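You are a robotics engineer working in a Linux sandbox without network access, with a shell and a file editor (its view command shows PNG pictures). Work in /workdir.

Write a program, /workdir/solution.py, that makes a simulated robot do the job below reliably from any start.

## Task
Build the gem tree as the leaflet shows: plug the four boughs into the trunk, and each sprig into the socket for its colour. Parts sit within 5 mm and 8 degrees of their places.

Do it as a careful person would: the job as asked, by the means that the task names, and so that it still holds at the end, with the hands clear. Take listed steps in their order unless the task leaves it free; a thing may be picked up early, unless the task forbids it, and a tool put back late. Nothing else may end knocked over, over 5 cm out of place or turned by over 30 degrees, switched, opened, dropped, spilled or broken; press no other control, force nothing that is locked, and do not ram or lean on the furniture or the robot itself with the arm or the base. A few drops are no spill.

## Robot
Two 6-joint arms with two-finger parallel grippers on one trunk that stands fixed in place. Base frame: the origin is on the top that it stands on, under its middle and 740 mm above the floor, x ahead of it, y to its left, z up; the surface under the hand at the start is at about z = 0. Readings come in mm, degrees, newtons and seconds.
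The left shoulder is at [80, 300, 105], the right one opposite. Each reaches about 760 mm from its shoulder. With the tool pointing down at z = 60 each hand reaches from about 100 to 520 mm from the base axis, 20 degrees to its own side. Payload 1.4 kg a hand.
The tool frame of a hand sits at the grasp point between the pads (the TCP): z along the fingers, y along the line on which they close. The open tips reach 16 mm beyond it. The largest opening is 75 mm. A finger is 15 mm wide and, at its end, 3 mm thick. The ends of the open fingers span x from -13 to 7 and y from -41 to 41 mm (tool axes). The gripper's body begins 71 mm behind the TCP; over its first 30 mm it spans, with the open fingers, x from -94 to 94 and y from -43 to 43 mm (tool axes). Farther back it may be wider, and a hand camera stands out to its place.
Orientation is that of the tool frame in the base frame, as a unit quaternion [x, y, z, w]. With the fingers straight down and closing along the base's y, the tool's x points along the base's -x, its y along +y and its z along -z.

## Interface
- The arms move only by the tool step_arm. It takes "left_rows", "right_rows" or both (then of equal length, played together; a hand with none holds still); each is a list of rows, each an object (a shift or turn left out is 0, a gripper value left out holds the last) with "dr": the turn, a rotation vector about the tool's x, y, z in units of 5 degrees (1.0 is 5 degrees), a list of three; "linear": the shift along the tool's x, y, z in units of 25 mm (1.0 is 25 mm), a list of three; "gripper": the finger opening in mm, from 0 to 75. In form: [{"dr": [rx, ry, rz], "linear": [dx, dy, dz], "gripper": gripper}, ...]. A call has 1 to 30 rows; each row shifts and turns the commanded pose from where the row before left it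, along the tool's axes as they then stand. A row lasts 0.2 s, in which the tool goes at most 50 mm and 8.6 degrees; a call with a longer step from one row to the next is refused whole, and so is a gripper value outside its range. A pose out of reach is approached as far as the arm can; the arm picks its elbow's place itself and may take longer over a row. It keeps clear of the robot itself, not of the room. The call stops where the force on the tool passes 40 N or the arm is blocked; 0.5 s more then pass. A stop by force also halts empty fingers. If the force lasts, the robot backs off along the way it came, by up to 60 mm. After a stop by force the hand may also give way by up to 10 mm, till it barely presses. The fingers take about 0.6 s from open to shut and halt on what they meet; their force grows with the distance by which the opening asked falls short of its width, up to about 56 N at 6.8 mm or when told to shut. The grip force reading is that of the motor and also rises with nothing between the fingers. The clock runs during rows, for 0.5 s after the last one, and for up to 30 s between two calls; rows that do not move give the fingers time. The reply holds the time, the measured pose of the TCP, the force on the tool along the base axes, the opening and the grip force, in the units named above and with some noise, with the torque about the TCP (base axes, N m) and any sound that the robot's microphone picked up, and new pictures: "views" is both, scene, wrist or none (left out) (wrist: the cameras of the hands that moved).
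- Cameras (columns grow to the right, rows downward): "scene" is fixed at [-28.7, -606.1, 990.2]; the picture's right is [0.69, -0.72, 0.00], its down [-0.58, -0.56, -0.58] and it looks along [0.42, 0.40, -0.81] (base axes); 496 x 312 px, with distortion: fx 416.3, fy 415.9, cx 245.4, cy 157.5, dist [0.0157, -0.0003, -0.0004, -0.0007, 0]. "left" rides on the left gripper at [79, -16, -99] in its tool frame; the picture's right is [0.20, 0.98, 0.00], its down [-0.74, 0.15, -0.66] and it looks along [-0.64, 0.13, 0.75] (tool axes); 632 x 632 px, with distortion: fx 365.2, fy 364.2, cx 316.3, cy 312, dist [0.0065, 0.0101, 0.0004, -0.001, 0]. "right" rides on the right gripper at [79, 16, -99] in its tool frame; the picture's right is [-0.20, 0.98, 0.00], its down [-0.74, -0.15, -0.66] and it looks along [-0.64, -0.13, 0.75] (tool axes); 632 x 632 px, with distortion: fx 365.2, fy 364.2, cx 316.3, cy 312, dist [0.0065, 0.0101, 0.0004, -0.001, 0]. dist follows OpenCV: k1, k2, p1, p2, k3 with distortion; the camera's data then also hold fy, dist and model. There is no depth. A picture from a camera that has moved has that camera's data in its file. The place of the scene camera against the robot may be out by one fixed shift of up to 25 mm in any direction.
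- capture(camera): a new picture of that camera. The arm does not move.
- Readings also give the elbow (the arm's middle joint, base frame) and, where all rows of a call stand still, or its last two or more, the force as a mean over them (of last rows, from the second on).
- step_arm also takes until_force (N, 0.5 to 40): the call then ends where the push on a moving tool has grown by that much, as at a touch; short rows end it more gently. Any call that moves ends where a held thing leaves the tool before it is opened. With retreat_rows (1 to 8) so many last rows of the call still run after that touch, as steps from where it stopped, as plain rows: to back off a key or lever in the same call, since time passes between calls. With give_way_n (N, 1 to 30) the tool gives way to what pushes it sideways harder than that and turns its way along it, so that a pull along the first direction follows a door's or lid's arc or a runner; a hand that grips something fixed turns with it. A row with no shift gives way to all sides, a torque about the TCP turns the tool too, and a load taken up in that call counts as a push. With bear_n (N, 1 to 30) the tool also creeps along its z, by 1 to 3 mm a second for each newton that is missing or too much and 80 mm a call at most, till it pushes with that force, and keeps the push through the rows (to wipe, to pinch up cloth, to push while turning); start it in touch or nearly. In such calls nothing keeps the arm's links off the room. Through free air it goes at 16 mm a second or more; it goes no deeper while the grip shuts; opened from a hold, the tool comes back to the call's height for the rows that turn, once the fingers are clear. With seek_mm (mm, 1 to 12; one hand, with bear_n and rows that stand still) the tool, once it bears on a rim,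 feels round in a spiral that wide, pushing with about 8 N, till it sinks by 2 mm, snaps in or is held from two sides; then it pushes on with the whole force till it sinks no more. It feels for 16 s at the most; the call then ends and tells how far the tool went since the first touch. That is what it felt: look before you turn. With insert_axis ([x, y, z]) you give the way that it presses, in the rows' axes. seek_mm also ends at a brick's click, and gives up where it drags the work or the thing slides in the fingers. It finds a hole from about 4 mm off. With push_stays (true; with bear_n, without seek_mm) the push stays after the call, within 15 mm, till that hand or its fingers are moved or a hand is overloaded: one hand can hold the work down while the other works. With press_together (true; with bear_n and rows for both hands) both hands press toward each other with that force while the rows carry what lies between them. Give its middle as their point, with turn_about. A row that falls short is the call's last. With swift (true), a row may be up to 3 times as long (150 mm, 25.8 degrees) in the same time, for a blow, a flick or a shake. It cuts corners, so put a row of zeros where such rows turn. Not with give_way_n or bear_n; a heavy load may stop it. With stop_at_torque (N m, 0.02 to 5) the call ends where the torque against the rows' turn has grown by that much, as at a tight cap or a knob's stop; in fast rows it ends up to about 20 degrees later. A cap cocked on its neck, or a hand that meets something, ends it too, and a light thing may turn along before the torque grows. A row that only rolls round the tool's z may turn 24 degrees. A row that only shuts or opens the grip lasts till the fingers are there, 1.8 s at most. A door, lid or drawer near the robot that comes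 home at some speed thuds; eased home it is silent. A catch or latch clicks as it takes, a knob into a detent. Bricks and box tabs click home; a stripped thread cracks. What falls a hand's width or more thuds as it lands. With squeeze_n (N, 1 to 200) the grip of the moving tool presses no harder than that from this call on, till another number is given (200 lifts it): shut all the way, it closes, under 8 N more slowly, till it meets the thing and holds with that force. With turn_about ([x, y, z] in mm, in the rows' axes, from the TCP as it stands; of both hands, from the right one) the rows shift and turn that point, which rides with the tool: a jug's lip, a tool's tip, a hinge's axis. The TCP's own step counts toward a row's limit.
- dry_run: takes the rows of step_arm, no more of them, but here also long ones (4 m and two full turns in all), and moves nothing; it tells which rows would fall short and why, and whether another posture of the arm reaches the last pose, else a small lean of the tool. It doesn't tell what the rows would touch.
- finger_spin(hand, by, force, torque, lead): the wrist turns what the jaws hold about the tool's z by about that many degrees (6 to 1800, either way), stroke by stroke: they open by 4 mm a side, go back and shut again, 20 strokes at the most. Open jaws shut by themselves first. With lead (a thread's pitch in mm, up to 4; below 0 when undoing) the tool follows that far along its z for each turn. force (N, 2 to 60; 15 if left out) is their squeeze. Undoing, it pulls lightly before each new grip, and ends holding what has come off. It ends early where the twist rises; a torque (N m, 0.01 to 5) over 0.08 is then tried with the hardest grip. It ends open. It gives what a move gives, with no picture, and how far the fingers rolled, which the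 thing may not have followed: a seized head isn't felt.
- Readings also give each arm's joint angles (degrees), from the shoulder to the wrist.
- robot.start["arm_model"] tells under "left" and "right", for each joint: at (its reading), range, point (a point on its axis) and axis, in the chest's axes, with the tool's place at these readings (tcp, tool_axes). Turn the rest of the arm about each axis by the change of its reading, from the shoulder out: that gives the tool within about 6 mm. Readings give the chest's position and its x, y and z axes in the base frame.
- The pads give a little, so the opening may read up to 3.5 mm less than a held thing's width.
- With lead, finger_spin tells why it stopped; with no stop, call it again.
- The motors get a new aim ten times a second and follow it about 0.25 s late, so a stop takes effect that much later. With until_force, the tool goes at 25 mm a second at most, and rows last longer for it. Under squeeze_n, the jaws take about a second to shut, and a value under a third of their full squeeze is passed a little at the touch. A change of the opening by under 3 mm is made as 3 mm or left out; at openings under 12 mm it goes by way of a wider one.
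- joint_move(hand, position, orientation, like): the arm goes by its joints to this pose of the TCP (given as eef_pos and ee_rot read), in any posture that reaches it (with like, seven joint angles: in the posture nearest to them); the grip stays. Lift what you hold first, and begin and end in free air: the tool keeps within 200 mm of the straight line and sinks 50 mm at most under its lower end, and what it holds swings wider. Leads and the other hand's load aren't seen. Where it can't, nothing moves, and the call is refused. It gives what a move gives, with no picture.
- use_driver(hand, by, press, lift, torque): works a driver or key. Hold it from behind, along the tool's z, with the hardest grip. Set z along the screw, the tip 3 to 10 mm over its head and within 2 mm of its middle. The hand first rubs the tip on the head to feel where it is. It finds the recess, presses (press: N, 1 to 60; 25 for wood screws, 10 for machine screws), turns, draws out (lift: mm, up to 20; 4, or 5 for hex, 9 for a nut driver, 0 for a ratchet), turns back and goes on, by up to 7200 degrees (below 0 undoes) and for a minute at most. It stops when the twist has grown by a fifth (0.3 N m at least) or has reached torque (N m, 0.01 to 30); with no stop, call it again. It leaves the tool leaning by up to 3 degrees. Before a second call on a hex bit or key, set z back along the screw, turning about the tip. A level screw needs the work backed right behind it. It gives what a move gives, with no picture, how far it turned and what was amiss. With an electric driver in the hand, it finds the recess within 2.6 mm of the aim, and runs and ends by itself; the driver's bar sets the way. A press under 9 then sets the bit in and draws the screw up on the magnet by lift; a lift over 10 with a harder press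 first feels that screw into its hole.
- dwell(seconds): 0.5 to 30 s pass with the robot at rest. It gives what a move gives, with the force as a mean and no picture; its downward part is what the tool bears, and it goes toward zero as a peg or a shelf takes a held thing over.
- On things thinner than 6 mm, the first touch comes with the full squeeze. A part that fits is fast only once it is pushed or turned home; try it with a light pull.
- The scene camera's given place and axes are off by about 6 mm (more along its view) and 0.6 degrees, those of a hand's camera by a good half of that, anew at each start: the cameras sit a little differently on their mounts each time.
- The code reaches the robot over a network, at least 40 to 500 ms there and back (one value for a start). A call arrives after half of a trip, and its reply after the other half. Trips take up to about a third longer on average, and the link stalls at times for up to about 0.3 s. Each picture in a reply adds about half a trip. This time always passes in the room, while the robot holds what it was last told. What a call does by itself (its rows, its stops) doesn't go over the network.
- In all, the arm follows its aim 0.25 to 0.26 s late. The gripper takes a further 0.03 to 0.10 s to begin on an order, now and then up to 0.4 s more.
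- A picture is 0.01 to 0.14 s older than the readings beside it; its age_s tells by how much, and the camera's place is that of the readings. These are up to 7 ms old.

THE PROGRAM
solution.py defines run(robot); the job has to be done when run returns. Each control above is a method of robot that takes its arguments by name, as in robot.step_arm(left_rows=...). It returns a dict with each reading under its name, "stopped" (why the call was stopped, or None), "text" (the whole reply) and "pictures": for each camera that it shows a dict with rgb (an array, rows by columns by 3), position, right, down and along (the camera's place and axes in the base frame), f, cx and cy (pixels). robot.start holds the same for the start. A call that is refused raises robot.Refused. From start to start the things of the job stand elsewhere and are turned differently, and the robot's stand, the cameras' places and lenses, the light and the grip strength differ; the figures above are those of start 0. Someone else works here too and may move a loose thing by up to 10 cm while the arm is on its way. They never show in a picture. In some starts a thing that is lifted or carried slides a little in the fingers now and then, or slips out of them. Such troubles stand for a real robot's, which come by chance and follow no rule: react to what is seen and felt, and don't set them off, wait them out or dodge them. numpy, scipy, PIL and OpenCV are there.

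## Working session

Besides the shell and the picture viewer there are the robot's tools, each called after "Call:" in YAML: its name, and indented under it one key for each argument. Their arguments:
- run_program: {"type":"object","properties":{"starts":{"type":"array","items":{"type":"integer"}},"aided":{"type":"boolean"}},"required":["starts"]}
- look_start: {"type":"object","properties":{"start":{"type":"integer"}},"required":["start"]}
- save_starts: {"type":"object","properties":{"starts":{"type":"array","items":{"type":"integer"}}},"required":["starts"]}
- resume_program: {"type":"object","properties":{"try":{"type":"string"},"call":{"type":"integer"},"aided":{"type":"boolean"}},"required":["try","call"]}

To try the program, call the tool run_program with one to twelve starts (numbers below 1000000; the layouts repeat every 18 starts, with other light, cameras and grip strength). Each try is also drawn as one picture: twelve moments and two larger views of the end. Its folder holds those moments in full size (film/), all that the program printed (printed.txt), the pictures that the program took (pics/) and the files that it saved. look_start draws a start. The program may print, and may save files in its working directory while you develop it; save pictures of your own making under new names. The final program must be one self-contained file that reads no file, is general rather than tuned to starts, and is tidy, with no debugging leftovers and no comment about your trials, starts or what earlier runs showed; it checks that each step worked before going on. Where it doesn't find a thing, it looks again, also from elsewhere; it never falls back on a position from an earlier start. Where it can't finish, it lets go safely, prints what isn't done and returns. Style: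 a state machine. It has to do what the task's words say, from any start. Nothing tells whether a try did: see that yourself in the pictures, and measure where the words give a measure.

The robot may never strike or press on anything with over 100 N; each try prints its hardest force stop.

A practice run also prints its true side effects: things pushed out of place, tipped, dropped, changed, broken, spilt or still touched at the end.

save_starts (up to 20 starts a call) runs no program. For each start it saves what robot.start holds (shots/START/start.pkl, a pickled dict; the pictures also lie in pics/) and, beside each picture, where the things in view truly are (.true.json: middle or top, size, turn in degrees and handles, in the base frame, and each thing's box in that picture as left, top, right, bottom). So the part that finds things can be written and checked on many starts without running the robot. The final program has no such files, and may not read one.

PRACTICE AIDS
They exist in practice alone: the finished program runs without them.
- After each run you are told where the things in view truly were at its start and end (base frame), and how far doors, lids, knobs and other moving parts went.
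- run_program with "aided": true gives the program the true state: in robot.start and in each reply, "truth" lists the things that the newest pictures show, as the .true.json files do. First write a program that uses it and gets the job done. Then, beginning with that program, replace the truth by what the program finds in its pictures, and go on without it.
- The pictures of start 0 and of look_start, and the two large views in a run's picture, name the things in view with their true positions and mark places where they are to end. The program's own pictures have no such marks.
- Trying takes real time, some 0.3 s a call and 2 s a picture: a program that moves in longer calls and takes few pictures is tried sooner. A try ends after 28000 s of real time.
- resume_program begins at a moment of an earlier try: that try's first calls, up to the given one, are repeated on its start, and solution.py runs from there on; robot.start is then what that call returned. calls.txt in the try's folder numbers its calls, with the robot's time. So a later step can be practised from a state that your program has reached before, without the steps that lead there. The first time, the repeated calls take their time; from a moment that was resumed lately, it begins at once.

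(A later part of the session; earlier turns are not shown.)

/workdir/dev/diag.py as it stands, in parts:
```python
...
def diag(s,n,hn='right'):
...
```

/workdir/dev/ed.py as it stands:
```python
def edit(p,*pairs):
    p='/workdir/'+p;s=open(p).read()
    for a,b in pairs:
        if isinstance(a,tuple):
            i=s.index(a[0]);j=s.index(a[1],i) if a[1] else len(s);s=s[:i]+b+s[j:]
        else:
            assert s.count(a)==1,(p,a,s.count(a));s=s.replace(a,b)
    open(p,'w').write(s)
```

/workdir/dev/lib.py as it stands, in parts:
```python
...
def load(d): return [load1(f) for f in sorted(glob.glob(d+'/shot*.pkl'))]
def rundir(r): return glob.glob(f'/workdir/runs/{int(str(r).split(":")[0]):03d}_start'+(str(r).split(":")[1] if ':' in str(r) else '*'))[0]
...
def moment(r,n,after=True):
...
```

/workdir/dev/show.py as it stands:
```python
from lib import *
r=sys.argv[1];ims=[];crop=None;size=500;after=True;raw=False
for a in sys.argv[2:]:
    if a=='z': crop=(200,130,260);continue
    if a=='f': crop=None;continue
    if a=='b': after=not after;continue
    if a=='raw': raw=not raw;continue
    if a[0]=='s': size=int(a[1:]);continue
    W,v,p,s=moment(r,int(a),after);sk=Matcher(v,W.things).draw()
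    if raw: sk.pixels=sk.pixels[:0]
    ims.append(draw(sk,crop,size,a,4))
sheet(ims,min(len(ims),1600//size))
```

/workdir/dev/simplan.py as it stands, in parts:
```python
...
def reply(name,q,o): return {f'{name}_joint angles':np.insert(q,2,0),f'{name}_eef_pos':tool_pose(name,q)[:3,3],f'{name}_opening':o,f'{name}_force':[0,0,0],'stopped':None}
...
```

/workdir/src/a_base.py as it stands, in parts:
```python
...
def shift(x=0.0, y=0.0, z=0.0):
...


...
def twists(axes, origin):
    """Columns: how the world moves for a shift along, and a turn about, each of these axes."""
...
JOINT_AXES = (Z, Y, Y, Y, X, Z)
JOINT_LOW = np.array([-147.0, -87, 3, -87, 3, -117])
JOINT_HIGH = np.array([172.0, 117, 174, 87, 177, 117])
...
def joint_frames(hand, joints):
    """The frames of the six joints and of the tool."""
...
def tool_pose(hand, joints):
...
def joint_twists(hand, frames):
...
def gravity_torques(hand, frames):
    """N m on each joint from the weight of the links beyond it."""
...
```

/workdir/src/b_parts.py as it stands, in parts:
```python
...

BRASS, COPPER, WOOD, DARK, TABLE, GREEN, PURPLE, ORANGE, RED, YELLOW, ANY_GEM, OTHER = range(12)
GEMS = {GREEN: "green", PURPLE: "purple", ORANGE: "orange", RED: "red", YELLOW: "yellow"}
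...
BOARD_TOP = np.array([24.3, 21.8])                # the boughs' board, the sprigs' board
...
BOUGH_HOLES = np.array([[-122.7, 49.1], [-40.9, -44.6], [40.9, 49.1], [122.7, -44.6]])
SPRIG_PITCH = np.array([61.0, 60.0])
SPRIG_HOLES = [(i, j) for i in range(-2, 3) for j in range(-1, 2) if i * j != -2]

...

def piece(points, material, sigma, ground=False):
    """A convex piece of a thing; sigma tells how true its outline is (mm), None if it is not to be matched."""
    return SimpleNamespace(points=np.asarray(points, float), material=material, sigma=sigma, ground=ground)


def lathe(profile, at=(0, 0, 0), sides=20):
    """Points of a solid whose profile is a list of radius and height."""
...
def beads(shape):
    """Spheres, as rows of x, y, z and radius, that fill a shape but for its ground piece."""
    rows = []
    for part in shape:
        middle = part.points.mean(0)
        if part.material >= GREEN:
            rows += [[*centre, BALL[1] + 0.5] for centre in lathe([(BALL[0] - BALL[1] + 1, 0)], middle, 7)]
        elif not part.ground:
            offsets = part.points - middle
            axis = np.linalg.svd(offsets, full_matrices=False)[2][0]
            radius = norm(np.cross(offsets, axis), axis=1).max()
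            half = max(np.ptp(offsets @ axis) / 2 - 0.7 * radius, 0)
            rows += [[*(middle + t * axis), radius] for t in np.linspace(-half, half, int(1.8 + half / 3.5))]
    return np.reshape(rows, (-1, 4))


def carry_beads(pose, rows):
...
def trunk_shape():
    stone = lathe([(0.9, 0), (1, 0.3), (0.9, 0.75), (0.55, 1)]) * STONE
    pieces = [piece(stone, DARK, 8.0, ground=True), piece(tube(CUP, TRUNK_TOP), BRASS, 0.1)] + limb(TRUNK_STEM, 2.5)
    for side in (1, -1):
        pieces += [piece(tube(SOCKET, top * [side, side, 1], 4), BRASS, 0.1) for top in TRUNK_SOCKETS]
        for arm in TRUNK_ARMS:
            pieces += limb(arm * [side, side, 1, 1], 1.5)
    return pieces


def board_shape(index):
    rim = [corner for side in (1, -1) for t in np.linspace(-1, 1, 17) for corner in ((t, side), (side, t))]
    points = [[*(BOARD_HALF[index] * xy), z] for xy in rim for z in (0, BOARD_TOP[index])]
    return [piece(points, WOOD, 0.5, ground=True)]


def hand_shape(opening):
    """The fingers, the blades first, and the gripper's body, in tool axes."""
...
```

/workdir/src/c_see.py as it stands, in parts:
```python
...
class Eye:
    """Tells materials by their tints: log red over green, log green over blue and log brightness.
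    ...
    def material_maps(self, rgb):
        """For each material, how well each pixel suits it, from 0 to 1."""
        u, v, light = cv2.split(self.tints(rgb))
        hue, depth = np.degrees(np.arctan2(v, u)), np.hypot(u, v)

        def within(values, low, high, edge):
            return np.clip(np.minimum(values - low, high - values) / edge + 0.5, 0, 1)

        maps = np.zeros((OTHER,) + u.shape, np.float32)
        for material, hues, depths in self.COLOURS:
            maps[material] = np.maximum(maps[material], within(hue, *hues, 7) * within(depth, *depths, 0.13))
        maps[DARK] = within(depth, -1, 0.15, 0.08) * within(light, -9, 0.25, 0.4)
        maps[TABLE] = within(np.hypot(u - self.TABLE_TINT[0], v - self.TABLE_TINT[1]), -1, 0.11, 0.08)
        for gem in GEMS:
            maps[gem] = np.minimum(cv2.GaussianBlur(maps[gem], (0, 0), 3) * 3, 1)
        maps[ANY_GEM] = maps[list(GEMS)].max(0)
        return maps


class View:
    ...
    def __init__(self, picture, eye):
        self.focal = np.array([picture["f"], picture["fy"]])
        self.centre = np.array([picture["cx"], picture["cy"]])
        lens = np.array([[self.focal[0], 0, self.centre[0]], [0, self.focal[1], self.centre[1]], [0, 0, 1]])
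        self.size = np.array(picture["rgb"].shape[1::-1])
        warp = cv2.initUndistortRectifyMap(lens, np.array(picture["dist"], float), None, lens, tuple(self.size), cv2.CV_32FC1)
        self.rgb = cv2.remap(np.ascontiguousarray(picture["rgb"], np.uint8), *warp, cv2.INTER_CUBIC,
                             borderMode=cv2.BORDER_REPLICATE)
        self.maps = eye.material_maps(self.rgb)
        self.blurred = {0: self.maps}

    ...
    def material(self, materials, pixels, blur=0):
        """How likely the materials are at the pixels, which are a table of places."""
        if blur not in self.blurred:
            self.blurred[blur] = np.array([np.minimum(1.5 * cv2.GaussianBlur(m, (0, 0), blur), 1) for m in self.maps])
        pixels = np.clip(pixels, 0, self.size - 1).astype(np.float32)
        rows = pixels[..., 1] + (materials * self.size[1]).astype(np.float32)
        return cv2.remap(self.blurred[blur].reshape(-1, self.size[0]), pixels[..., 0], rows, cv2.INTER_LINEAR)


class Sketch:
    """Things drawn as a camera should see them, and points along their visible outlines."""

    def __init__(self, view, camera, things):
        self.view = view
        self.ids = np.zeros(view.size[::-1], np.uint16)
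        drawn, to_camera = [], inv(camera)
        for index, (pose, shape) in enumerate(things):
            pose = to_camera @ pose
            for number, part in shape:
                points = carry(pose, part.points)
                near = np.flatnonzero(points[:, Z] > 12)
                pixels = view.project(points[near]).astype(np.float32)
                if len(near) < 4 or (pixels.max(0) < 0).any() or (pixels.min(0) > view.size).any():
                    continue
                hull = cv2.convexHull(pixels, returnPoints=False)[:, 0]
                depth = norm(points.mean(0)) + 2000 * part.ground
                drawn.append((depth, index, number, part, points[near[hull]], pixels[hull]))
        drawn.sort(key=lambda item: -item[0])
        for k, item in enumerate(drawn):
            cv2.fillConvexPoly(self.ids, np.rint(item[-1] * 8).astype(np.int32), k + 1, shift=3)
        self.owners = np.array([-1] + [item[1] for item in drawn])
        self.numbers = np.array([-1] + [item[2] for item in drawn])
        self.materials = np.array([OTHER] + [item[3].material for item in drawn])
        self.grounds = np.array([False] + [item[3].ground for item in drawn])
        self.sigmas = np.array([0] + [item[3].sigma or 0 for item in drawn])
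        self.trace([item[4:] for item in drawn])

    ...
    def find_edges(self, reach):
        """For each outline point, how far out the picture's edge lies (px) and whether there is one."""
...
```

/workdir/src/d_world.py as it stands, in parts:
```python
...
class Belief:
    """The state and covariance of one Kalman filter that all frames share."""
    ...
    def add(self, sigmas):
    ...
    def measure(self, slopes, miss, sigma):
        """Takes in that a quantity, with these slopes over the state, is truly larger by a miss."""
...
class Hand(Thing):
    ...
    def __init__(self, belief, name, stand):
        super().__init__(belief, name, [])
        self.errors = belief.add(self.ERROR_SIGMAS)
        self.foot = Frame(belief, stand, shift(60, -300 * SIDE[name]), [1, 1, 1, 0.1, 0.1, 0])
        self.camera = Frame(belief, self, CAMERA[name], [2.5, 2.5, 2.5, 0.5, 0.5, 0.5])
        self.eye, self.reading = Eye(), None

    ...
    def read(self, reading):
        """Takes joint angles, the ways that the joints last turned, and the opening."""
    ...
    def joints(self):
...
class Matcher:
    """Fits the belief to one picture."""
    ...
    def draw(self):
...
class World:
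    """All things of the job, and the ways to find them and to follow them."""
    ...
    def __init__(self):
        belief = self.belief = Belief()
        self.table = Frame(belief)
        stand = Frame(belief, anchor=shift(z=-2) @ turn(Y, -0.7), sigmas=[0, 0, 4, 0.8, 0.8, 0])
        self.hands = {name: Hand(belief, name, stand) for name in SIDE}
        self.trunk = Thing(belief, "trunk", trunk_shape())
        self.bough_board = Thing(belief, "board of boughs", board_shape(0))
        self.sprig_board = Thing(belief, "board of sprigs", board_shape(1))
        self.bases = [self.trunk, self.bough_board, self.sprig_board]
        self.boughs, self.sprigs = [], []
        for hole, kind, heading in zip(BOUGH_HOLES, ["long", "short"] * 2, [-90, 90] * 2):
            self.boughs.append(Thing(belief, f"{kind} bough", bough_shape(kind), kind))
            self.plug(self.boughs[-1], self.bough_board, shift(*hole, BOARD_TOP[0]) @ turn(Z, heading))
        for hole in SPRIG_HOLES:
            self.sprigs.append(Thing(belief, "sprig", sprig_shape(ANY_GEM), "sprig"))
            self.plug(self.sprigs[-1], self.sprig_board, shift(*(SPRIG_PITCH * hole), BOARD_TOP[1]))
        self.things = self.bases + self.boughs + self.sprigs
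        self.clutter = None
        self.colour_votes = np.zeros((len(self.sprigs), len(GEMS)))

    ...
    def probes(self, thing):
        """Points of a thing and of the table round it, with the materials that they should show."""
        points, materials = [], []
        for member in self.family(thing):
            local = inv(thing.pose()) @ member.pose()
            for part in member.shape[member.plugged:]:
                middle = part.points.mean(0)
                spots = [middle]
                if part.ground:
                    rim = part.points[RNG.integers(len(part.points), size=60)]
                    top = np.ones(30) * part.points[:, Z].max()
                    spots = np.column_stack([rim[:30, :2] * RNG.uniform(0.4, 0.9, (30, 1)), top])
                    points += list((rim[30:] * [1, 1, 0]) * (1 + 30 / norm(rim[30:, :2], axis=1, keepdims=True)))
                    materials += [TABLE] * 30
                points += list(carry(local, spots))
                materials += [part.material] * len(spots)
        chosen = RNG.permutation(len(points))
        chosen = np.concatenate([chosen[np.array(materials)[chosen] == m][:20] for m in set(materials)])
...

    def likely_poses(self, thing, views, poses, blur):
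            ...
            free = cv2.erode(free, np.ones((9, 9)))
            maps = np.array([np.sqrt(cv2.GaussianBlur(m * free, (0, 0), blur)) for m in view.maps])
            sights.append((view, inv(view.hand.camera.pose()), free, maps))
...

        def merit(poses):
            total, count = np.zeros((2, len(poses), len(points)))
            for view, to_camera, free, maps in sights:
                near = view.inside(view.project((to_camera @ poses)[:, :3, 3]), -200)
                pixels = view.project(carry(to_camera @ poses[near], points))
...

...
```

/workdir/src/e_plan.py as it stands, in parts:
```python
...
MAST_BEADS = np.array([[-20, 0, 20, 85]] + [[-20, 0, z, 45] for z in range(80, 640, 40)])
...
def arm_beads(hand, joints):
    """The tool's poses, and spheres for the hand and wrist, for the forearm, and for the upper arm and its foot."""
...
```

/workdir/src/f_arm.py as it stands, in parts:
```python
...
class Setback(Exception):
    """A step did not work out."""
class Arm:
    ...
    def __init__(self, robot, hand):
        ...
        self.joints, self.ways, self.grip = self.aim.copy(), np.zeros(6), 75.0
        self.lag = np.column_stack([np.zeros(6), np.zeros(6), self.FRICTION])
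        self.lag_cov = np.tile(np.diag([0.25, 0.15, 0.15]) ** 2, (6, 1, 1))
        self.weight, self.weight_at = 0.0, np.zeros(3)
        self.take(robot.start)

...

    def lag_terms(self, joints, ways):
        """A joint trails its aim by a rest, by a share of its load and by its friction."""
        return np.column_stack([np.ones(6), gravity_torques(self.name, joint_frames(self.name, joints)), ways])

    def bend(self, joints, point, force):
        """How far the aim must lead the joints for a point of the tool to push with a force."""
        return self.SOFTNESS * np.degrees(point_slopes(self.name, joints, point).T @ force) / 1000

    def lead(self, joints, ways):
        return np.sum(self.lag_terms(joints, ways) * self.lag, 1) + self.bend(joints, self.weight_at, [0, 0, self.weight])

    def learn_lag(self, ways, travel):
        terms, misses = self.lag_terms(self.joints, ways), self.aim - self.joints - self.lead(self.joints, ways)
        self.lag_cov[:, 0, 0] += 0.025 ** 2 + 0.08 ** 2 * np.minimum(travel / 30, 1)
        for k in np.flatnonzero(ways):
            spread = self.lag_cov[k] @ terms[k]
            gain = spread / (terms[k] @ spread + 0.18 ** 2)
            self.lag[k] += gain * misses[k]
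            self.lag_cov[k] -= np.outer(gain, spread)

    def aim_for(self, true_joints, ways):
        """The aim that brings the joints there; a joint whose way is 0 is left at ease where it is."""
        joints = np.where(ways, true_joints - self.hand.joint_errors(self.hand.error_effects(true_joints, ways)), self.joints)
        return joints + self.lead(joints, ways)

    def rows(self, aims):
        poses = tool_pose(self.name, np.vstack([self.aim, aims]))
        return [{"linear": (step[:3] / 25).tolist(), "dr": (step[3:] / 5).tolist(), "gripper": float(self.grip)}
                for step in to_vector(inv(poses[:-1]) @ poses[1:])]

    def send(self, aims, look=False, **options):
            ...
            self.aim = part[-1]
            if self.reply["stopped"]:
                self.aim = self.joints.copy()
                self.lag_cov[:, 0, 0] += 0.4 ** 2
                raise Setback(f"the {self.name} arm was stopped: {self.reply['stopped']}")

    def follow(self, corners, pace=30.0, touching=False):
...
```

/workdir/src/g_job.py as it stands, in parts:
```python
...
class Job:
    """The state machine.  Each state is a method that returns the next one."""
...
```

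```bash
cd /workdir/dev && cat > t3.py <<'E'
from lib import *
import re,collections
D=pickle.load(open(rundir(16)+'/dry.pkl','rb'))
W=World()
for n,h in W.hands.items(): h.read(SimpleNamespace(joints=Job.PARKED,ways=np.zeros(6),opening=75))
h=W.hands['right'];h.stand=lambda:np.eye(4)
why=collections.Counter();ok=[];bad=[]
for Q,t in D:
    m=re.search(r'\(row (\d+): ([^;]*);',t)
    if not m: why[t[:30]]+=1;ok.append(Q[-1]);continue
    why[m[2]]+=1;k=int(m[1])-1;bad.append((Q[k],Q[max(k-1,0)],m[2]))
print(why)
def gaps(q):
    tools,body,fore,upper=arm_beads(h,q[None]);corners=np.vstack([p.points[4*(k>1):] for k,p in enumerate(hand_shape(75)[:8])])
    head=np.concatenate([body,carry_beads(tools,np.pad(corners,((0,0),(0,1))))],1)[0]
    g=lambda a,b:(cdist(a[:,:3],b[:,:3])-a[:,3:]-b[:,3])
    own=g(head,upper[0]);mast=g(np.vstack([head,fore[0]]),MAST_BEADS);um=g(upper[0],MAST_BEADS)
    return own.min(),np.unravel_index(own.argmin(),own.shape),mast.min(),um.min(),tools[0,:3,3]
G=[gaps(q) for q in ok];print('ok own',np.sort([g[0] for g in G])[:20],'mast',np.sort([g[2] for g in G])[:10])
R=[(gaps(q),gaps(p),w,q) for q,p,w in bad]
print('bad own',np.percentile([r[0][0] for r in R if r[0][2]>40],[0,10,25,50,75,90,95,100]))
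for g,gp,w,q in sorted(R,key=lambda r:-min(r[0][0],r[0][2]))[:28]: print(round(g[0]),round(gp[0]),[int(x) for x in g[1]],'mast',round(g[2]),round(g[3]),g[4].round(),q.round(),w[:40])
print(gaps(np.array([34,-52,148,62,104,32.])))
E
python3 t3.py
```

```text
Counter({'every row is in reach': 354, "the arm would meet the robot's body": 145, 'the arm would meet the other arm': 1})
ok own [-25.81 -19.48 -15.4  -11.3  -11.26 -10.26  -9.09  -9.05  -7.76  -7.75  -7.27  -6.97  -5.95  -5.69  -5.21  -4.6   -4.4   -4.23  -4.12  -4.06] mast [-43.32 -25.48 -22.27 -21.98 -21.52 -21.12 -20.02 -15.63  -8.88  -8.63]
bad own [-17.32 -10.37  -7.57  -4.41  -0.51   2.79   6.63  41.18]
41 40 [5, 0] mast 100 168 [ 197. -175.   51.] [ 66. -43. 154.  40. 127.  45.] the arm would meet the robot's body
31 33 [43, 0] mast 40 168 [ 105. -162.   57.] [ 75. -16. 134.  74. 107.  90.] the arm would meet the robot's body
28 31 [2, 0] mast 107 168 [ 217. -231.   46.] [ 60. -40. 156.  48. 140.  66.] the arm would meet the robot's body
20 23 [39, 0] mast 32 168 [  58. -168.   72.] [ 98. -30. 138.  67.  85. -44.] the arm would meet the robot's body
19 21 [45, 0] mast 27 168 [  24. -139.   42.] [ 93. -27. 143.  63.  95. 111.] the arm would meet the robot's body
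16 21 [47, 0] mast 113 168 [ 106. -163.   56.] [ 52. -32. 144.  63.  59. -70.] the arm would meet the robot's body
13 14 [5, 0] mast 42 168 [  61. -178.   51.] [ 99. -33. 144.  62. 105.  34.] the arm would meet the robot's body
12 12 [5, 8] mast 176 128 [ 179. -372.   44.] [-73. -27. 149.  65.  43. -79.] the arm would meet the robot's body
7 10 [43, 0] mast 185 168 [ 144. -356.   77.] [  2. -34. 141.  80. 124.  71.] the arm would meet the robot's body
7 10 [2, 0] mast 143 168 [ 173. -324.   49.] [ 29. -32. 148.  70. 130.  71.] the arm would meet the robot's body
5 8 [51, 0] mast 124 168 [ 194. -272.   83.] [ 51. -53. 149.  70. 135.  81.] the arm would meet the robot's body
3 6 [47, 0] mast 124 168 [ 140. -191.   53.] [ 50. -42. 147.  61.  75. -59.] the arm would meet the robot's body
3 6 [42, 0] mast 167 168 [ 143. -304.   40.] [  5. -33. 147.  67. 102.  33.] the arm would meet the robot's body
3 6 [34, 0] mast 176 168 [ 120. -343.   95.] [-13. -58. 141.  80. 109.  37.] the arm would meet the robot's body
3 10 [31, 0] mast 145 134 [ 139. -370.   93.] [-34. -43. 138.  73.  86. -38.] the arm would meet the robot's body
3 6 [2, 0] mast 157 168 [ 188. -279.   79.] [ -3. -68. 151.  59.  87.  28.] the arm would meet the robot's body
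3 6 [47, 0] mast 177 168 [ 174. -223.   53.] [  8. -35. 147.  65.  55. -79.] the arm would meet the robot's body
3 8 [33, 0] mast 181 147 [ 127. -386.   68.] [-49. -26. 137.  81.  77. -96.] the arm would meet the robot's body
3 6 [42, 0] mast 177 168 [ 132. -355.   75.] [ -0. -41. 143.  79. 122.  62.] the arm would meet the robot's body
2 4 [5, 0] mast 55 168 [ 109. -140.   73.] [ 88. -35. 142.  54.  99. -24.] the arm would meet the robot's body
2 6 [19, 0] mast 45 36 [  62. -394.  116.] [-89. -60. 138.  76.  80. -41.] the arm would meet the robot's body
2 5 [2, 0] mast 93 168 [ 117. -184.   60.] [ 99. -51. 151.  65. 129.  66.] the arm would meet the robot's body
2 3 [47, 0] mast 178 168 [ 150. -218.   41.] [  17.  -16.  141.   76.   58. -108.] the arm would meet the robot's body
1 7 [31, 0] mast 72 59 [ 111. -407.  116.] [-58. -52. 136.  77.  80. -75.] the arm would meet the robot's body
1 4 [51, 0] mast 120 168 [ 168. -217.   61.] [ 30. -37. 143.  65.  98.  70.] the arm would meet the robot's body
1 6 [5, 1] mast 174 160 [ 226. -368.   96.] [-27. -35. 136.  55.  83.  -6.] the arm would meet the robot's body
1 5 [51, 0] mast 104 168 [ 156. -215.   63.] [ 41. -36. 142.  71. 104.  88.] the arm would meet the robot's body
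1 6 [43, 0] mast 90 168 [  62. -184.   92.] [ 82. -59. 144.  67.  95.  37.] the arm would meet the robot's body
(np.float64(3.7341155557896), (np.int64(5), np.int64(0)), np.float64(156.15413789830393), np.float64(167.64449134018133), array([ 167.32, -248.85,   64.17]))
```

```bash
cd /workdir/dev && grep -n "pic 3[0-1]r\|pic 4[0-4]r\|pic 15[0-4]l\|pic 14[1-4]l" ../runs/014_start25/log.txt | cut -c1-80; python3 show.py 14:25 s530 raw 41 43 151 z 30 43 153
```

```text
87:   pic 30r all 0.89/430 part 0.89/349 holder 0.00/0 tip [ 39.   63.1 104.4] r
110:   pic 40r all 0.95/447 part 0.95/240 holder 0.92/35 tip [ -0.3  -0.2 -19.9]
113:   pic 41r all 0.93/236 part 0.92/216 off [-21.6  -2.4 -50.5  -0.   -0.   -0
117:   pic 42r all 0.93/228 part 0.92/202 off [-3.8 -0.8 -6.8  0.  -0.5  0.2]
121:   pic 43r all 0.97/265 part 0.96/237 holder 0.00/0 tip [-278.5  211.3 -112.
124:   pic 44r all 0.90/827 part 0.84/231 holder 0.92/130 tip [22.4 25.9 84.3] r
481:   pic 141l all 0.92/56 part 0.00/0 holder 0.96/23 tip [  0.   0. -16.] rot 
484:   pic 142l all 0.98/57 part 0.96/25 off [-20.9  -2.9 -54.3   0.1   0.1   0.
488:   pic 143l all 0.97/50 part 0.96/29 off [-2.6 -0.9 -3.2  0.4  0.2  0. ]
492:   pic 144l all 0.99/77 part 0.98/55 holder 0.00/0 tip [-179.  -266.4 -154.4
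512:   pic 150l all 0.91/604 part 0.77/9 holder 0.88/101 tip [ -0.    0.1 -16. ]
515:   pic 151l all 0.92/137 part 0.91/29 off [-33.3   0.4 -43.9   0.4   0.2   0
519:   pic 152l all 0.92/86 part 0.94/30 off [-0.1 -1.1 -2.5  0.1  0.4  0.1]
524:   pic 153l all 0.95/152 part 0.98/56 holder 0.00/0 tip [ 230.4   41.8 -169.
526:   pic 154l all 0.95/386 part 0.91/56 holder 0.91/64 tip [ 1.   0.4 48.7] ro
```

View /workdir/v/a.png

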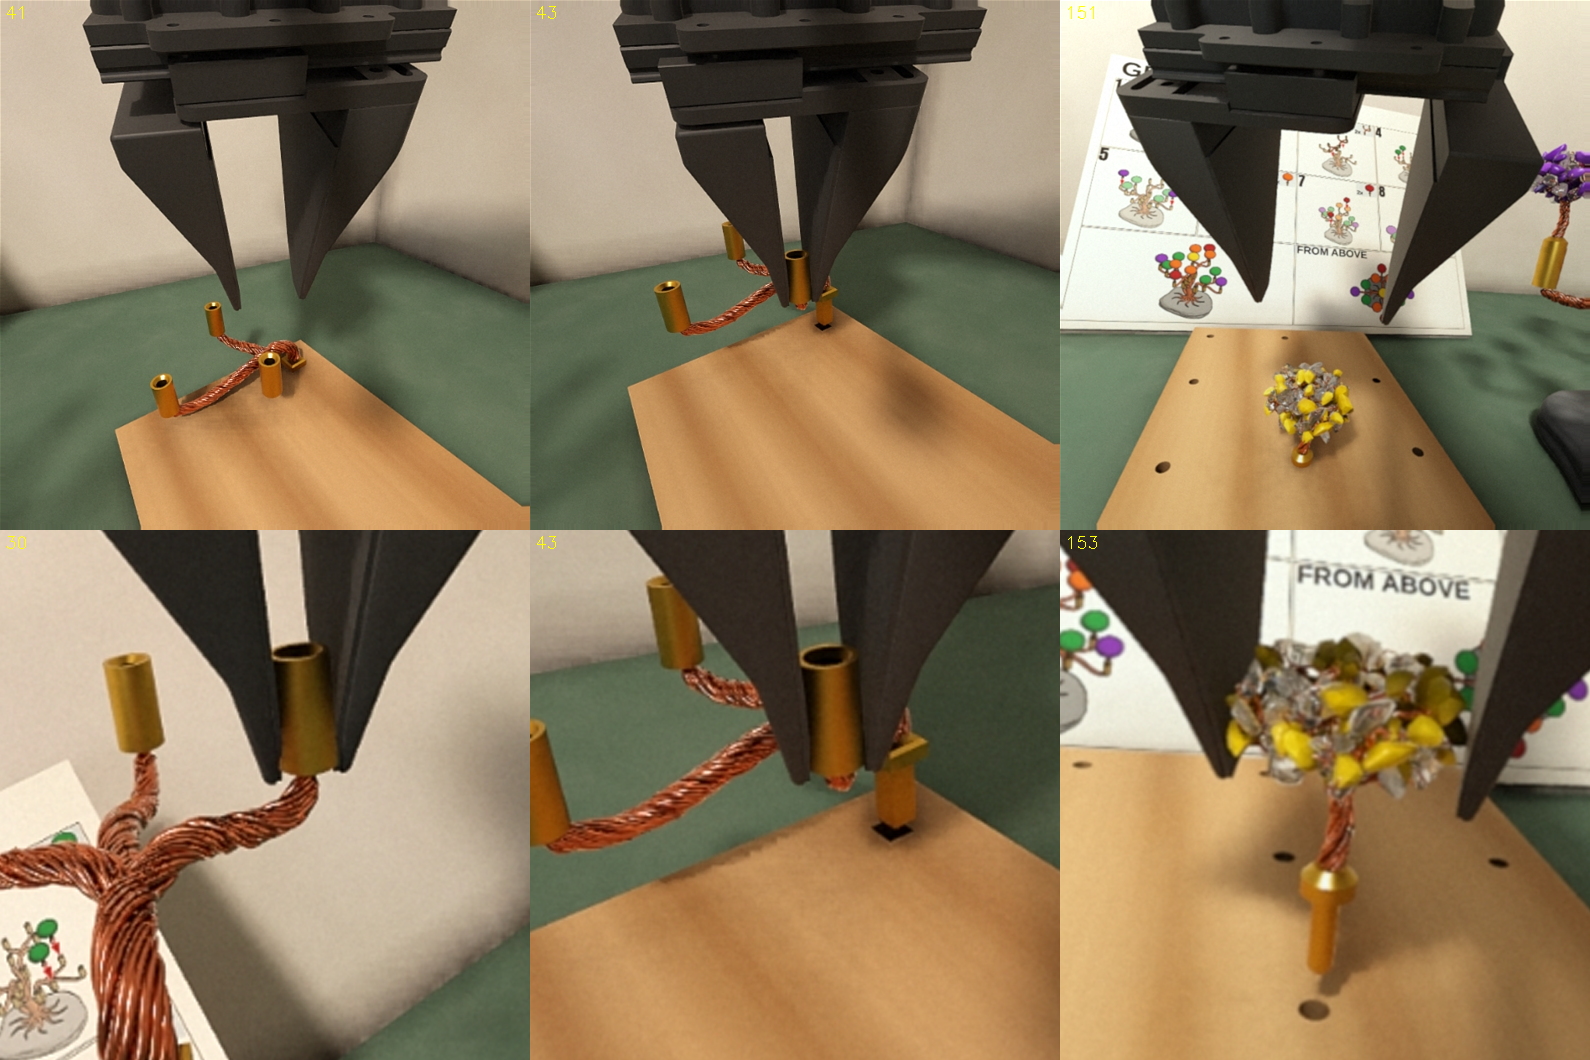

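```bash
cd /workdir && cp -r src /tmp/src_c5 && cat > /tmp/e1.py <<'E'
import sys;sys.path.insert(0,'/workdir/dev')
from ed import edit
edit('src/a_base.py',("JOINT_LOW = np.array([-147.0, -87, 3, -87, 3, -117])","JOINT_LOW = np.array([-147.0, -87, 21, -87, 3, -117])"))
edit('src/f_arm.py',
(("        self.lag = np.column_stack","        self.weight, self.weight_at"),
'''        self.lag = Belief()
        self.rests = self.lag.add([0.25] * 6)
        self.lag.add([0.05] * 3 + [0.15] * 9)
        self.slip = self.lag.add(np.zeros(6))  # the twist by which the robot's own aim is off ours
'''),
(("    def lag_terms","    def bend"),
'''    def lag_terms(self, joints, ways):
        """A joint trails its aim by a rest, by a share of its load and by its friction."""
        torques = gravity_torques(self.name, joint_frames(self.name, joints))
        return np.hstack([np.eye(6), np.diag(torques), np.diag(ways), np.zeros((6, 6))])

'''),
(("    def lead","    def aim_for"),
'''    def lead(self, joints, ways):
        carrying = self.bend(joints, self.weight_at, [0, 0, self.weight])
        return self.lag_terms(joints, ways) @ self.lag.state + self.FRICTION * ways + carrying

    def learn_lag(self, ways, travel):
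        lag, before = self.lag, self.lag.state.copy()
        terms, misses = self.lag_terms(self.joints, ways), self.aim - self.joints - self.lead(self.joints, ways)
        terms[:, self.slip] = -inv(joint_twists(self.name, joint_frames(self.name, self.joints)))
        lag.cov[self.rests, self.rests] += np.diag(0.025 ** 2 + 0.08 ** 2 * np.minimum(travel / 30, 1))
        for k in np.flatnonzero(ways):
            lag.measure(terms[k], misses[k] - terms[k] @ (lag.state - before), 0.18)
        self.aim = self.aim - terms[:, self.slip] @ lag.state[self.slip]
        lag.state[self.slip] = 0

    def lose_aim(self):
        """After a move that ended early the robot aims at about where the tool is."""
        self.aim = self.joints.copy()
        spread = twists(np.eye(3), tool_pose(self.name, self.joints)[:3, 3]) * [4, 4, 4, 0.7, 0.7, 0.7]
        self.lag.cov[self.slip, self.slip] += spread @ spread.T

'''),
('''            if self.reply["stopped"]:
                self.aim = self.joints.copy()
                self.lag_cov[:, 0, 0] += 0.4 ** 2
                raise Setback(f"the {self.name} arm was stopped: {self.reply['stopped']}")
''','''            if self.reply["stopped"] or "short by" in self.reply["text"]:
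                self.lose_aim()
                raise Setback(f"the {self.name} arm stopped: {self.reply['stopped'] or 'out of reach'}")
'''))
edit('src/c_see.py',
('self.blurred = {0: self.maps}','self.blurred = {}'),
(("        if blur not in self.blurred","\n\nclass Sketch"),
'''        if blur and blur not in self.blurred:
            self.blurred[blur] = np.array([cv2.convertScaleAbs(cv2.GaussianBlur(m, (0, 0), blur), alpha=1.5 * 255) for m in self.maps])
        maps, full = (self.blurred[blur], 255) if blur else (self.maps, 1)
        pixels = np.clip(pixels, 0, self.size - 1).astype(np.float32)
        rows = pixels[..., 1] + (materials * self.size[1]).astype(np.float32)
        return cv2.remap(maps.reshape(-1, self.size[0]), pixels[..., 0], rows, cv2.INTER_LINEAR) / np.float32(full)
'''),
('''        maps[ANY_GEM] =''','''        maps[HOLE] = within(cv2.blur(light, (25, 25)) - light, 0.22, 9, 0.25)
        maps[ANY_GEM] ='''),
('self.grounds = np.array([False] + [item[3].ground for item in drawn])','self.grounds = np.array([0] + [item[3].ground for item in drawn]) > 0'))
edit('src/b_parts.py',
("BRASS, COPPER, WOOD, DARK, TABLE, GREEN, PURPLE, ORANGE, RED, YELLOW, ANY_GEM, OTHER = range(12)","BRASS, COPPER, WOOD, HOLE, DARK, TABLE, GREEN, PURPLE, ORANGE, RED, YELLOW, ANY_GEM, OTHER = range(13)"),
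("SPRIG_PITCH = np.array([61.0, 60.0])\nSPRIG_HOLES = [(i, j) for i in range(-2, 3) for j in range(-1, 2) if i * j != -2]",
 "SPRIG_HOLES = np.array([(61.0 * i, 60.0 * j) for i in range(-2, 3) for j in range(-1, 2) if i * j != -2])"),
('''def piece(points, material, sigma, ground=False):
    """A convex piece of a thing; sigma tells how true its outline is (mm), None if it is not to be matched."""''',
'''def piece(points, material, sigma, ground=0.0):
    """A convex piece of a thing; sigma tells how true its outline is (mm), None if it is not to be matched.
    Ground pieces are drawn beneath all others, the one with the larger number first."""'''),
("8.0, ground=True)","8.0, ground=1)"),
("    return [piece(points, WOOD, 0.5, ground=True)]",
'''    holes, radius, sides = ((BOUGH_HOLES, 3.7, 4), (SPRIG_HOLES, 2.7, 12))[index]
    mouths = [lathe([(radius, BOARD_TOP[index])], (*hole, 0), sides) for hole in holes]
    return [piece(points, WOOD, 0.5, ground=1)] + [piece(mouth, HOLE, 0.2, ground=0.5) for mouth in mouths]'''),
("but for its ground piece.","but for its ground pieces."))
edit('src/d_world.py',
("shift(*(SPRIG_PITCH * hole), BOARD_TOP[1])","shift(*hole, BOARD_TOP[1])"),
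('''            for part in member.shape[member.plugged:]:
                middle = part.points.mean(0)
                spots = [middle]
                if part.ground:''','''            for part in member.shape[member.plugged:]:
                spots = [part.points.mean(0)]
                if part.material == HOLE:
                    continue
                if part.ground:'''),
("maps = np.array([np.sqrt(cv2.GaussianBlur(m * free, (0, 0), blur)) for m in view.maps])","maps = np.array([np.sqrt(cv2.GaussianBlur(m * free, (0, 0), blur)) for m in view.maps], np.float16)"),
('''        def merit(poses):
''','''        def merit(poses):
            if len(poses) > 2000:
                return np.concatenate([merit(half) for half in np.array_split(poses, 2)])
'''),
("        self.eye, self.reading = Eye(), None","        self.eye, self.reading, self.mishaps = Eye(), None, []"))
E
python3 /tmp/e1.py && cat dev/col.py | head -5 && cd dev && cat > t4.py <<'E'
from lib import *
import re
# hole sizes and places against the board as estimated without them
for r in ('14:25','14:30'):
  L=open(rundir(r)+'/log.txt').read();ns=[int(x) for x in re.findall(r'lift t=.*\n(?:.*\n)?   pic (\d+)',L)]
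  for n in ns:
    W,v,p,s=moment(r,n)
    for t in W.sprigs: t.shape[-1].material=ANY_GEM
    m=Matcher(v,W.things);sk=m.draw();o,f=sk.find_edges(5);out=''
    for k in np.unique(sk.piece[sk.material==HOLE]):
        q=(sk.piece==k)&f
        if q.sum()<9: continue
        x=np.linalg.lstsq(np.c_[sk.normals[q],np.ones(q.sum())],o[q]/sk.scale[q],rcond=None)[0];out+=f' {q.sum()}/{(sk.piece==k).sum()}{x.round(1)}'
    print(n,p.kind,out[:150])
E
python3 t4.py
```

```text
from lib import *
COL={(-2,-1):ORANGE,(-2,0):PURPLE,(-1,-1):GREEN,(-1,0):RED,(-1,1):GREEN,(0,-1):GREEN,(0,0):YELLOW,(0,1):ORANGE,(1,-1):ORANGE,(1,0):GREEN,(1,1):ORANGE,(2,0):RED,(2,1):PURPLE}
def samples(v,sk,eye,n=250):
    T=eye.tints(v.rgb);lab=sk.materials[sk.ids].astype(np.uint8);out=[]
    for m in range(12):
12 long  15/16[ 0.6 -0.1  0.1]
20 long  12/14[0.3 0.7 1. ]
29 short  20/20[0.2 0.8 0.1] 14/16[0.5 0.3 0.1] 29/29[ 0.4 -0.3  0.3]
43 short  12/12[-0.3  0.1  0.2]
51 sprig  13/13[ 0.  -0.   0.1]
59 sprig  15/15[0.1 0.  0.2]
67 sprig  13/15[-0.  -0.1  0.2]
76 sprig  10/10[-0.  -0.2  0. ] 15/15[ 0.  -0.2  0.1]
84 sprig  14/15[-0.2 -0.1  0.2]
92 sprig  19/19[-0.1 -0.1  0.1] 15/15[ 0.  -0.2  0.1]
102 sprig  12/12[-0.3 -0.1  0. ] 15/15[-0.3 -0.2  0.1]
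110 sprig  15/15[-0.  -0.1  0.1] 28/28[0.1 0.1 0.2]
119 sprig  15/15[ 0.1 -0.2  0.1] 14/14[ 0.3 -0.1  0.2] 16/18[ 0.  -0.   0.3]
128 sprig  10/10[ 0.  -0.2 -0. ] 15/15[ 0.1 -0.   0.1] 21/21[-0.2 -0.   0.2]
136 sprig  9/9[ 0.1 -0.2  0. ] 11/11[-0.2  0.1  0. ] 14/14[ 0.1 -0.2  0.1] 19/19[-0.2  0.1  0.1] 15/15[-0.1 -0.1  0.1]
144 sprig  15/15[-0.   0.4  0.3] 24/24[0.4 0.3 0.1] 19/19[-0.2  0.3  0.1] 12/14[0.2 0.6 0.2]
153 sprig  9/9[-0.4 -0.2 -0.1] 10/10[-0.4  0.1  0. ] 10/10[-0.2 -0.   0. ] 14/14[-0.1 -0.1  0.1] 18/18[-0.3  0.1  0.1] 15/15[-0.1  0.   0.2]
12 long 
21 long  14/15[0.4 0.4 0.1]
30 short  20/20[-0.1  0.8  0. ] 16/17[0.1 0.3 0. ] 10/11[ 0.2 -0.5  0.2]
38 short  18/19[-0.5 -0.1  0.1]
46 sprig  14/14[-0.  -0.1  0.1]
55 sprig  14/14[ 0.1 -0.1  0. ]
63 sprig  14/14[ 0.  -0.1  0.1]
71 sprig  13/13[ 0.1 -0.1  0.1] 24/24[0.2 0.2 0.2]
79 sprig  14/14[-0.3 -0.3  0. ] 14/14[-0.  -0.1  0. ]
87 sprig  9/9[-0.2 -0.2 -0.1] 14/14[-0.2 -0.1  0.1]
96 sprig  14/14[ 0.  -0.3  0.1] 23/23[-0.  -0.2  0.2]
113 sprig  13/13[-0.  -0.2  0. ] 14/14[-0.  -0.3  0. ] 26/28[-0.1 -0.2  0.2]
126 sprig  12/12[-0.6  0.  -0.1] 9/9[-0.1 -0.1 -0. ] 15/15[-0.6  0.1  0. ] 14/14[-0.1 -0.   0. ]
137 sprig  14/14[-0.1  0.   0.1] 20/20[0.1 0.4 0.1] 23/23[-0.3  0.1  0.2]
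153 sprig  11/11[-0.4 -0.1  0. ] 14/14[-0.3 -0.   0. ] 19/20[-0.4 -0.1 -0. ] 26/26[-0.2 -0.1  0.1]
```

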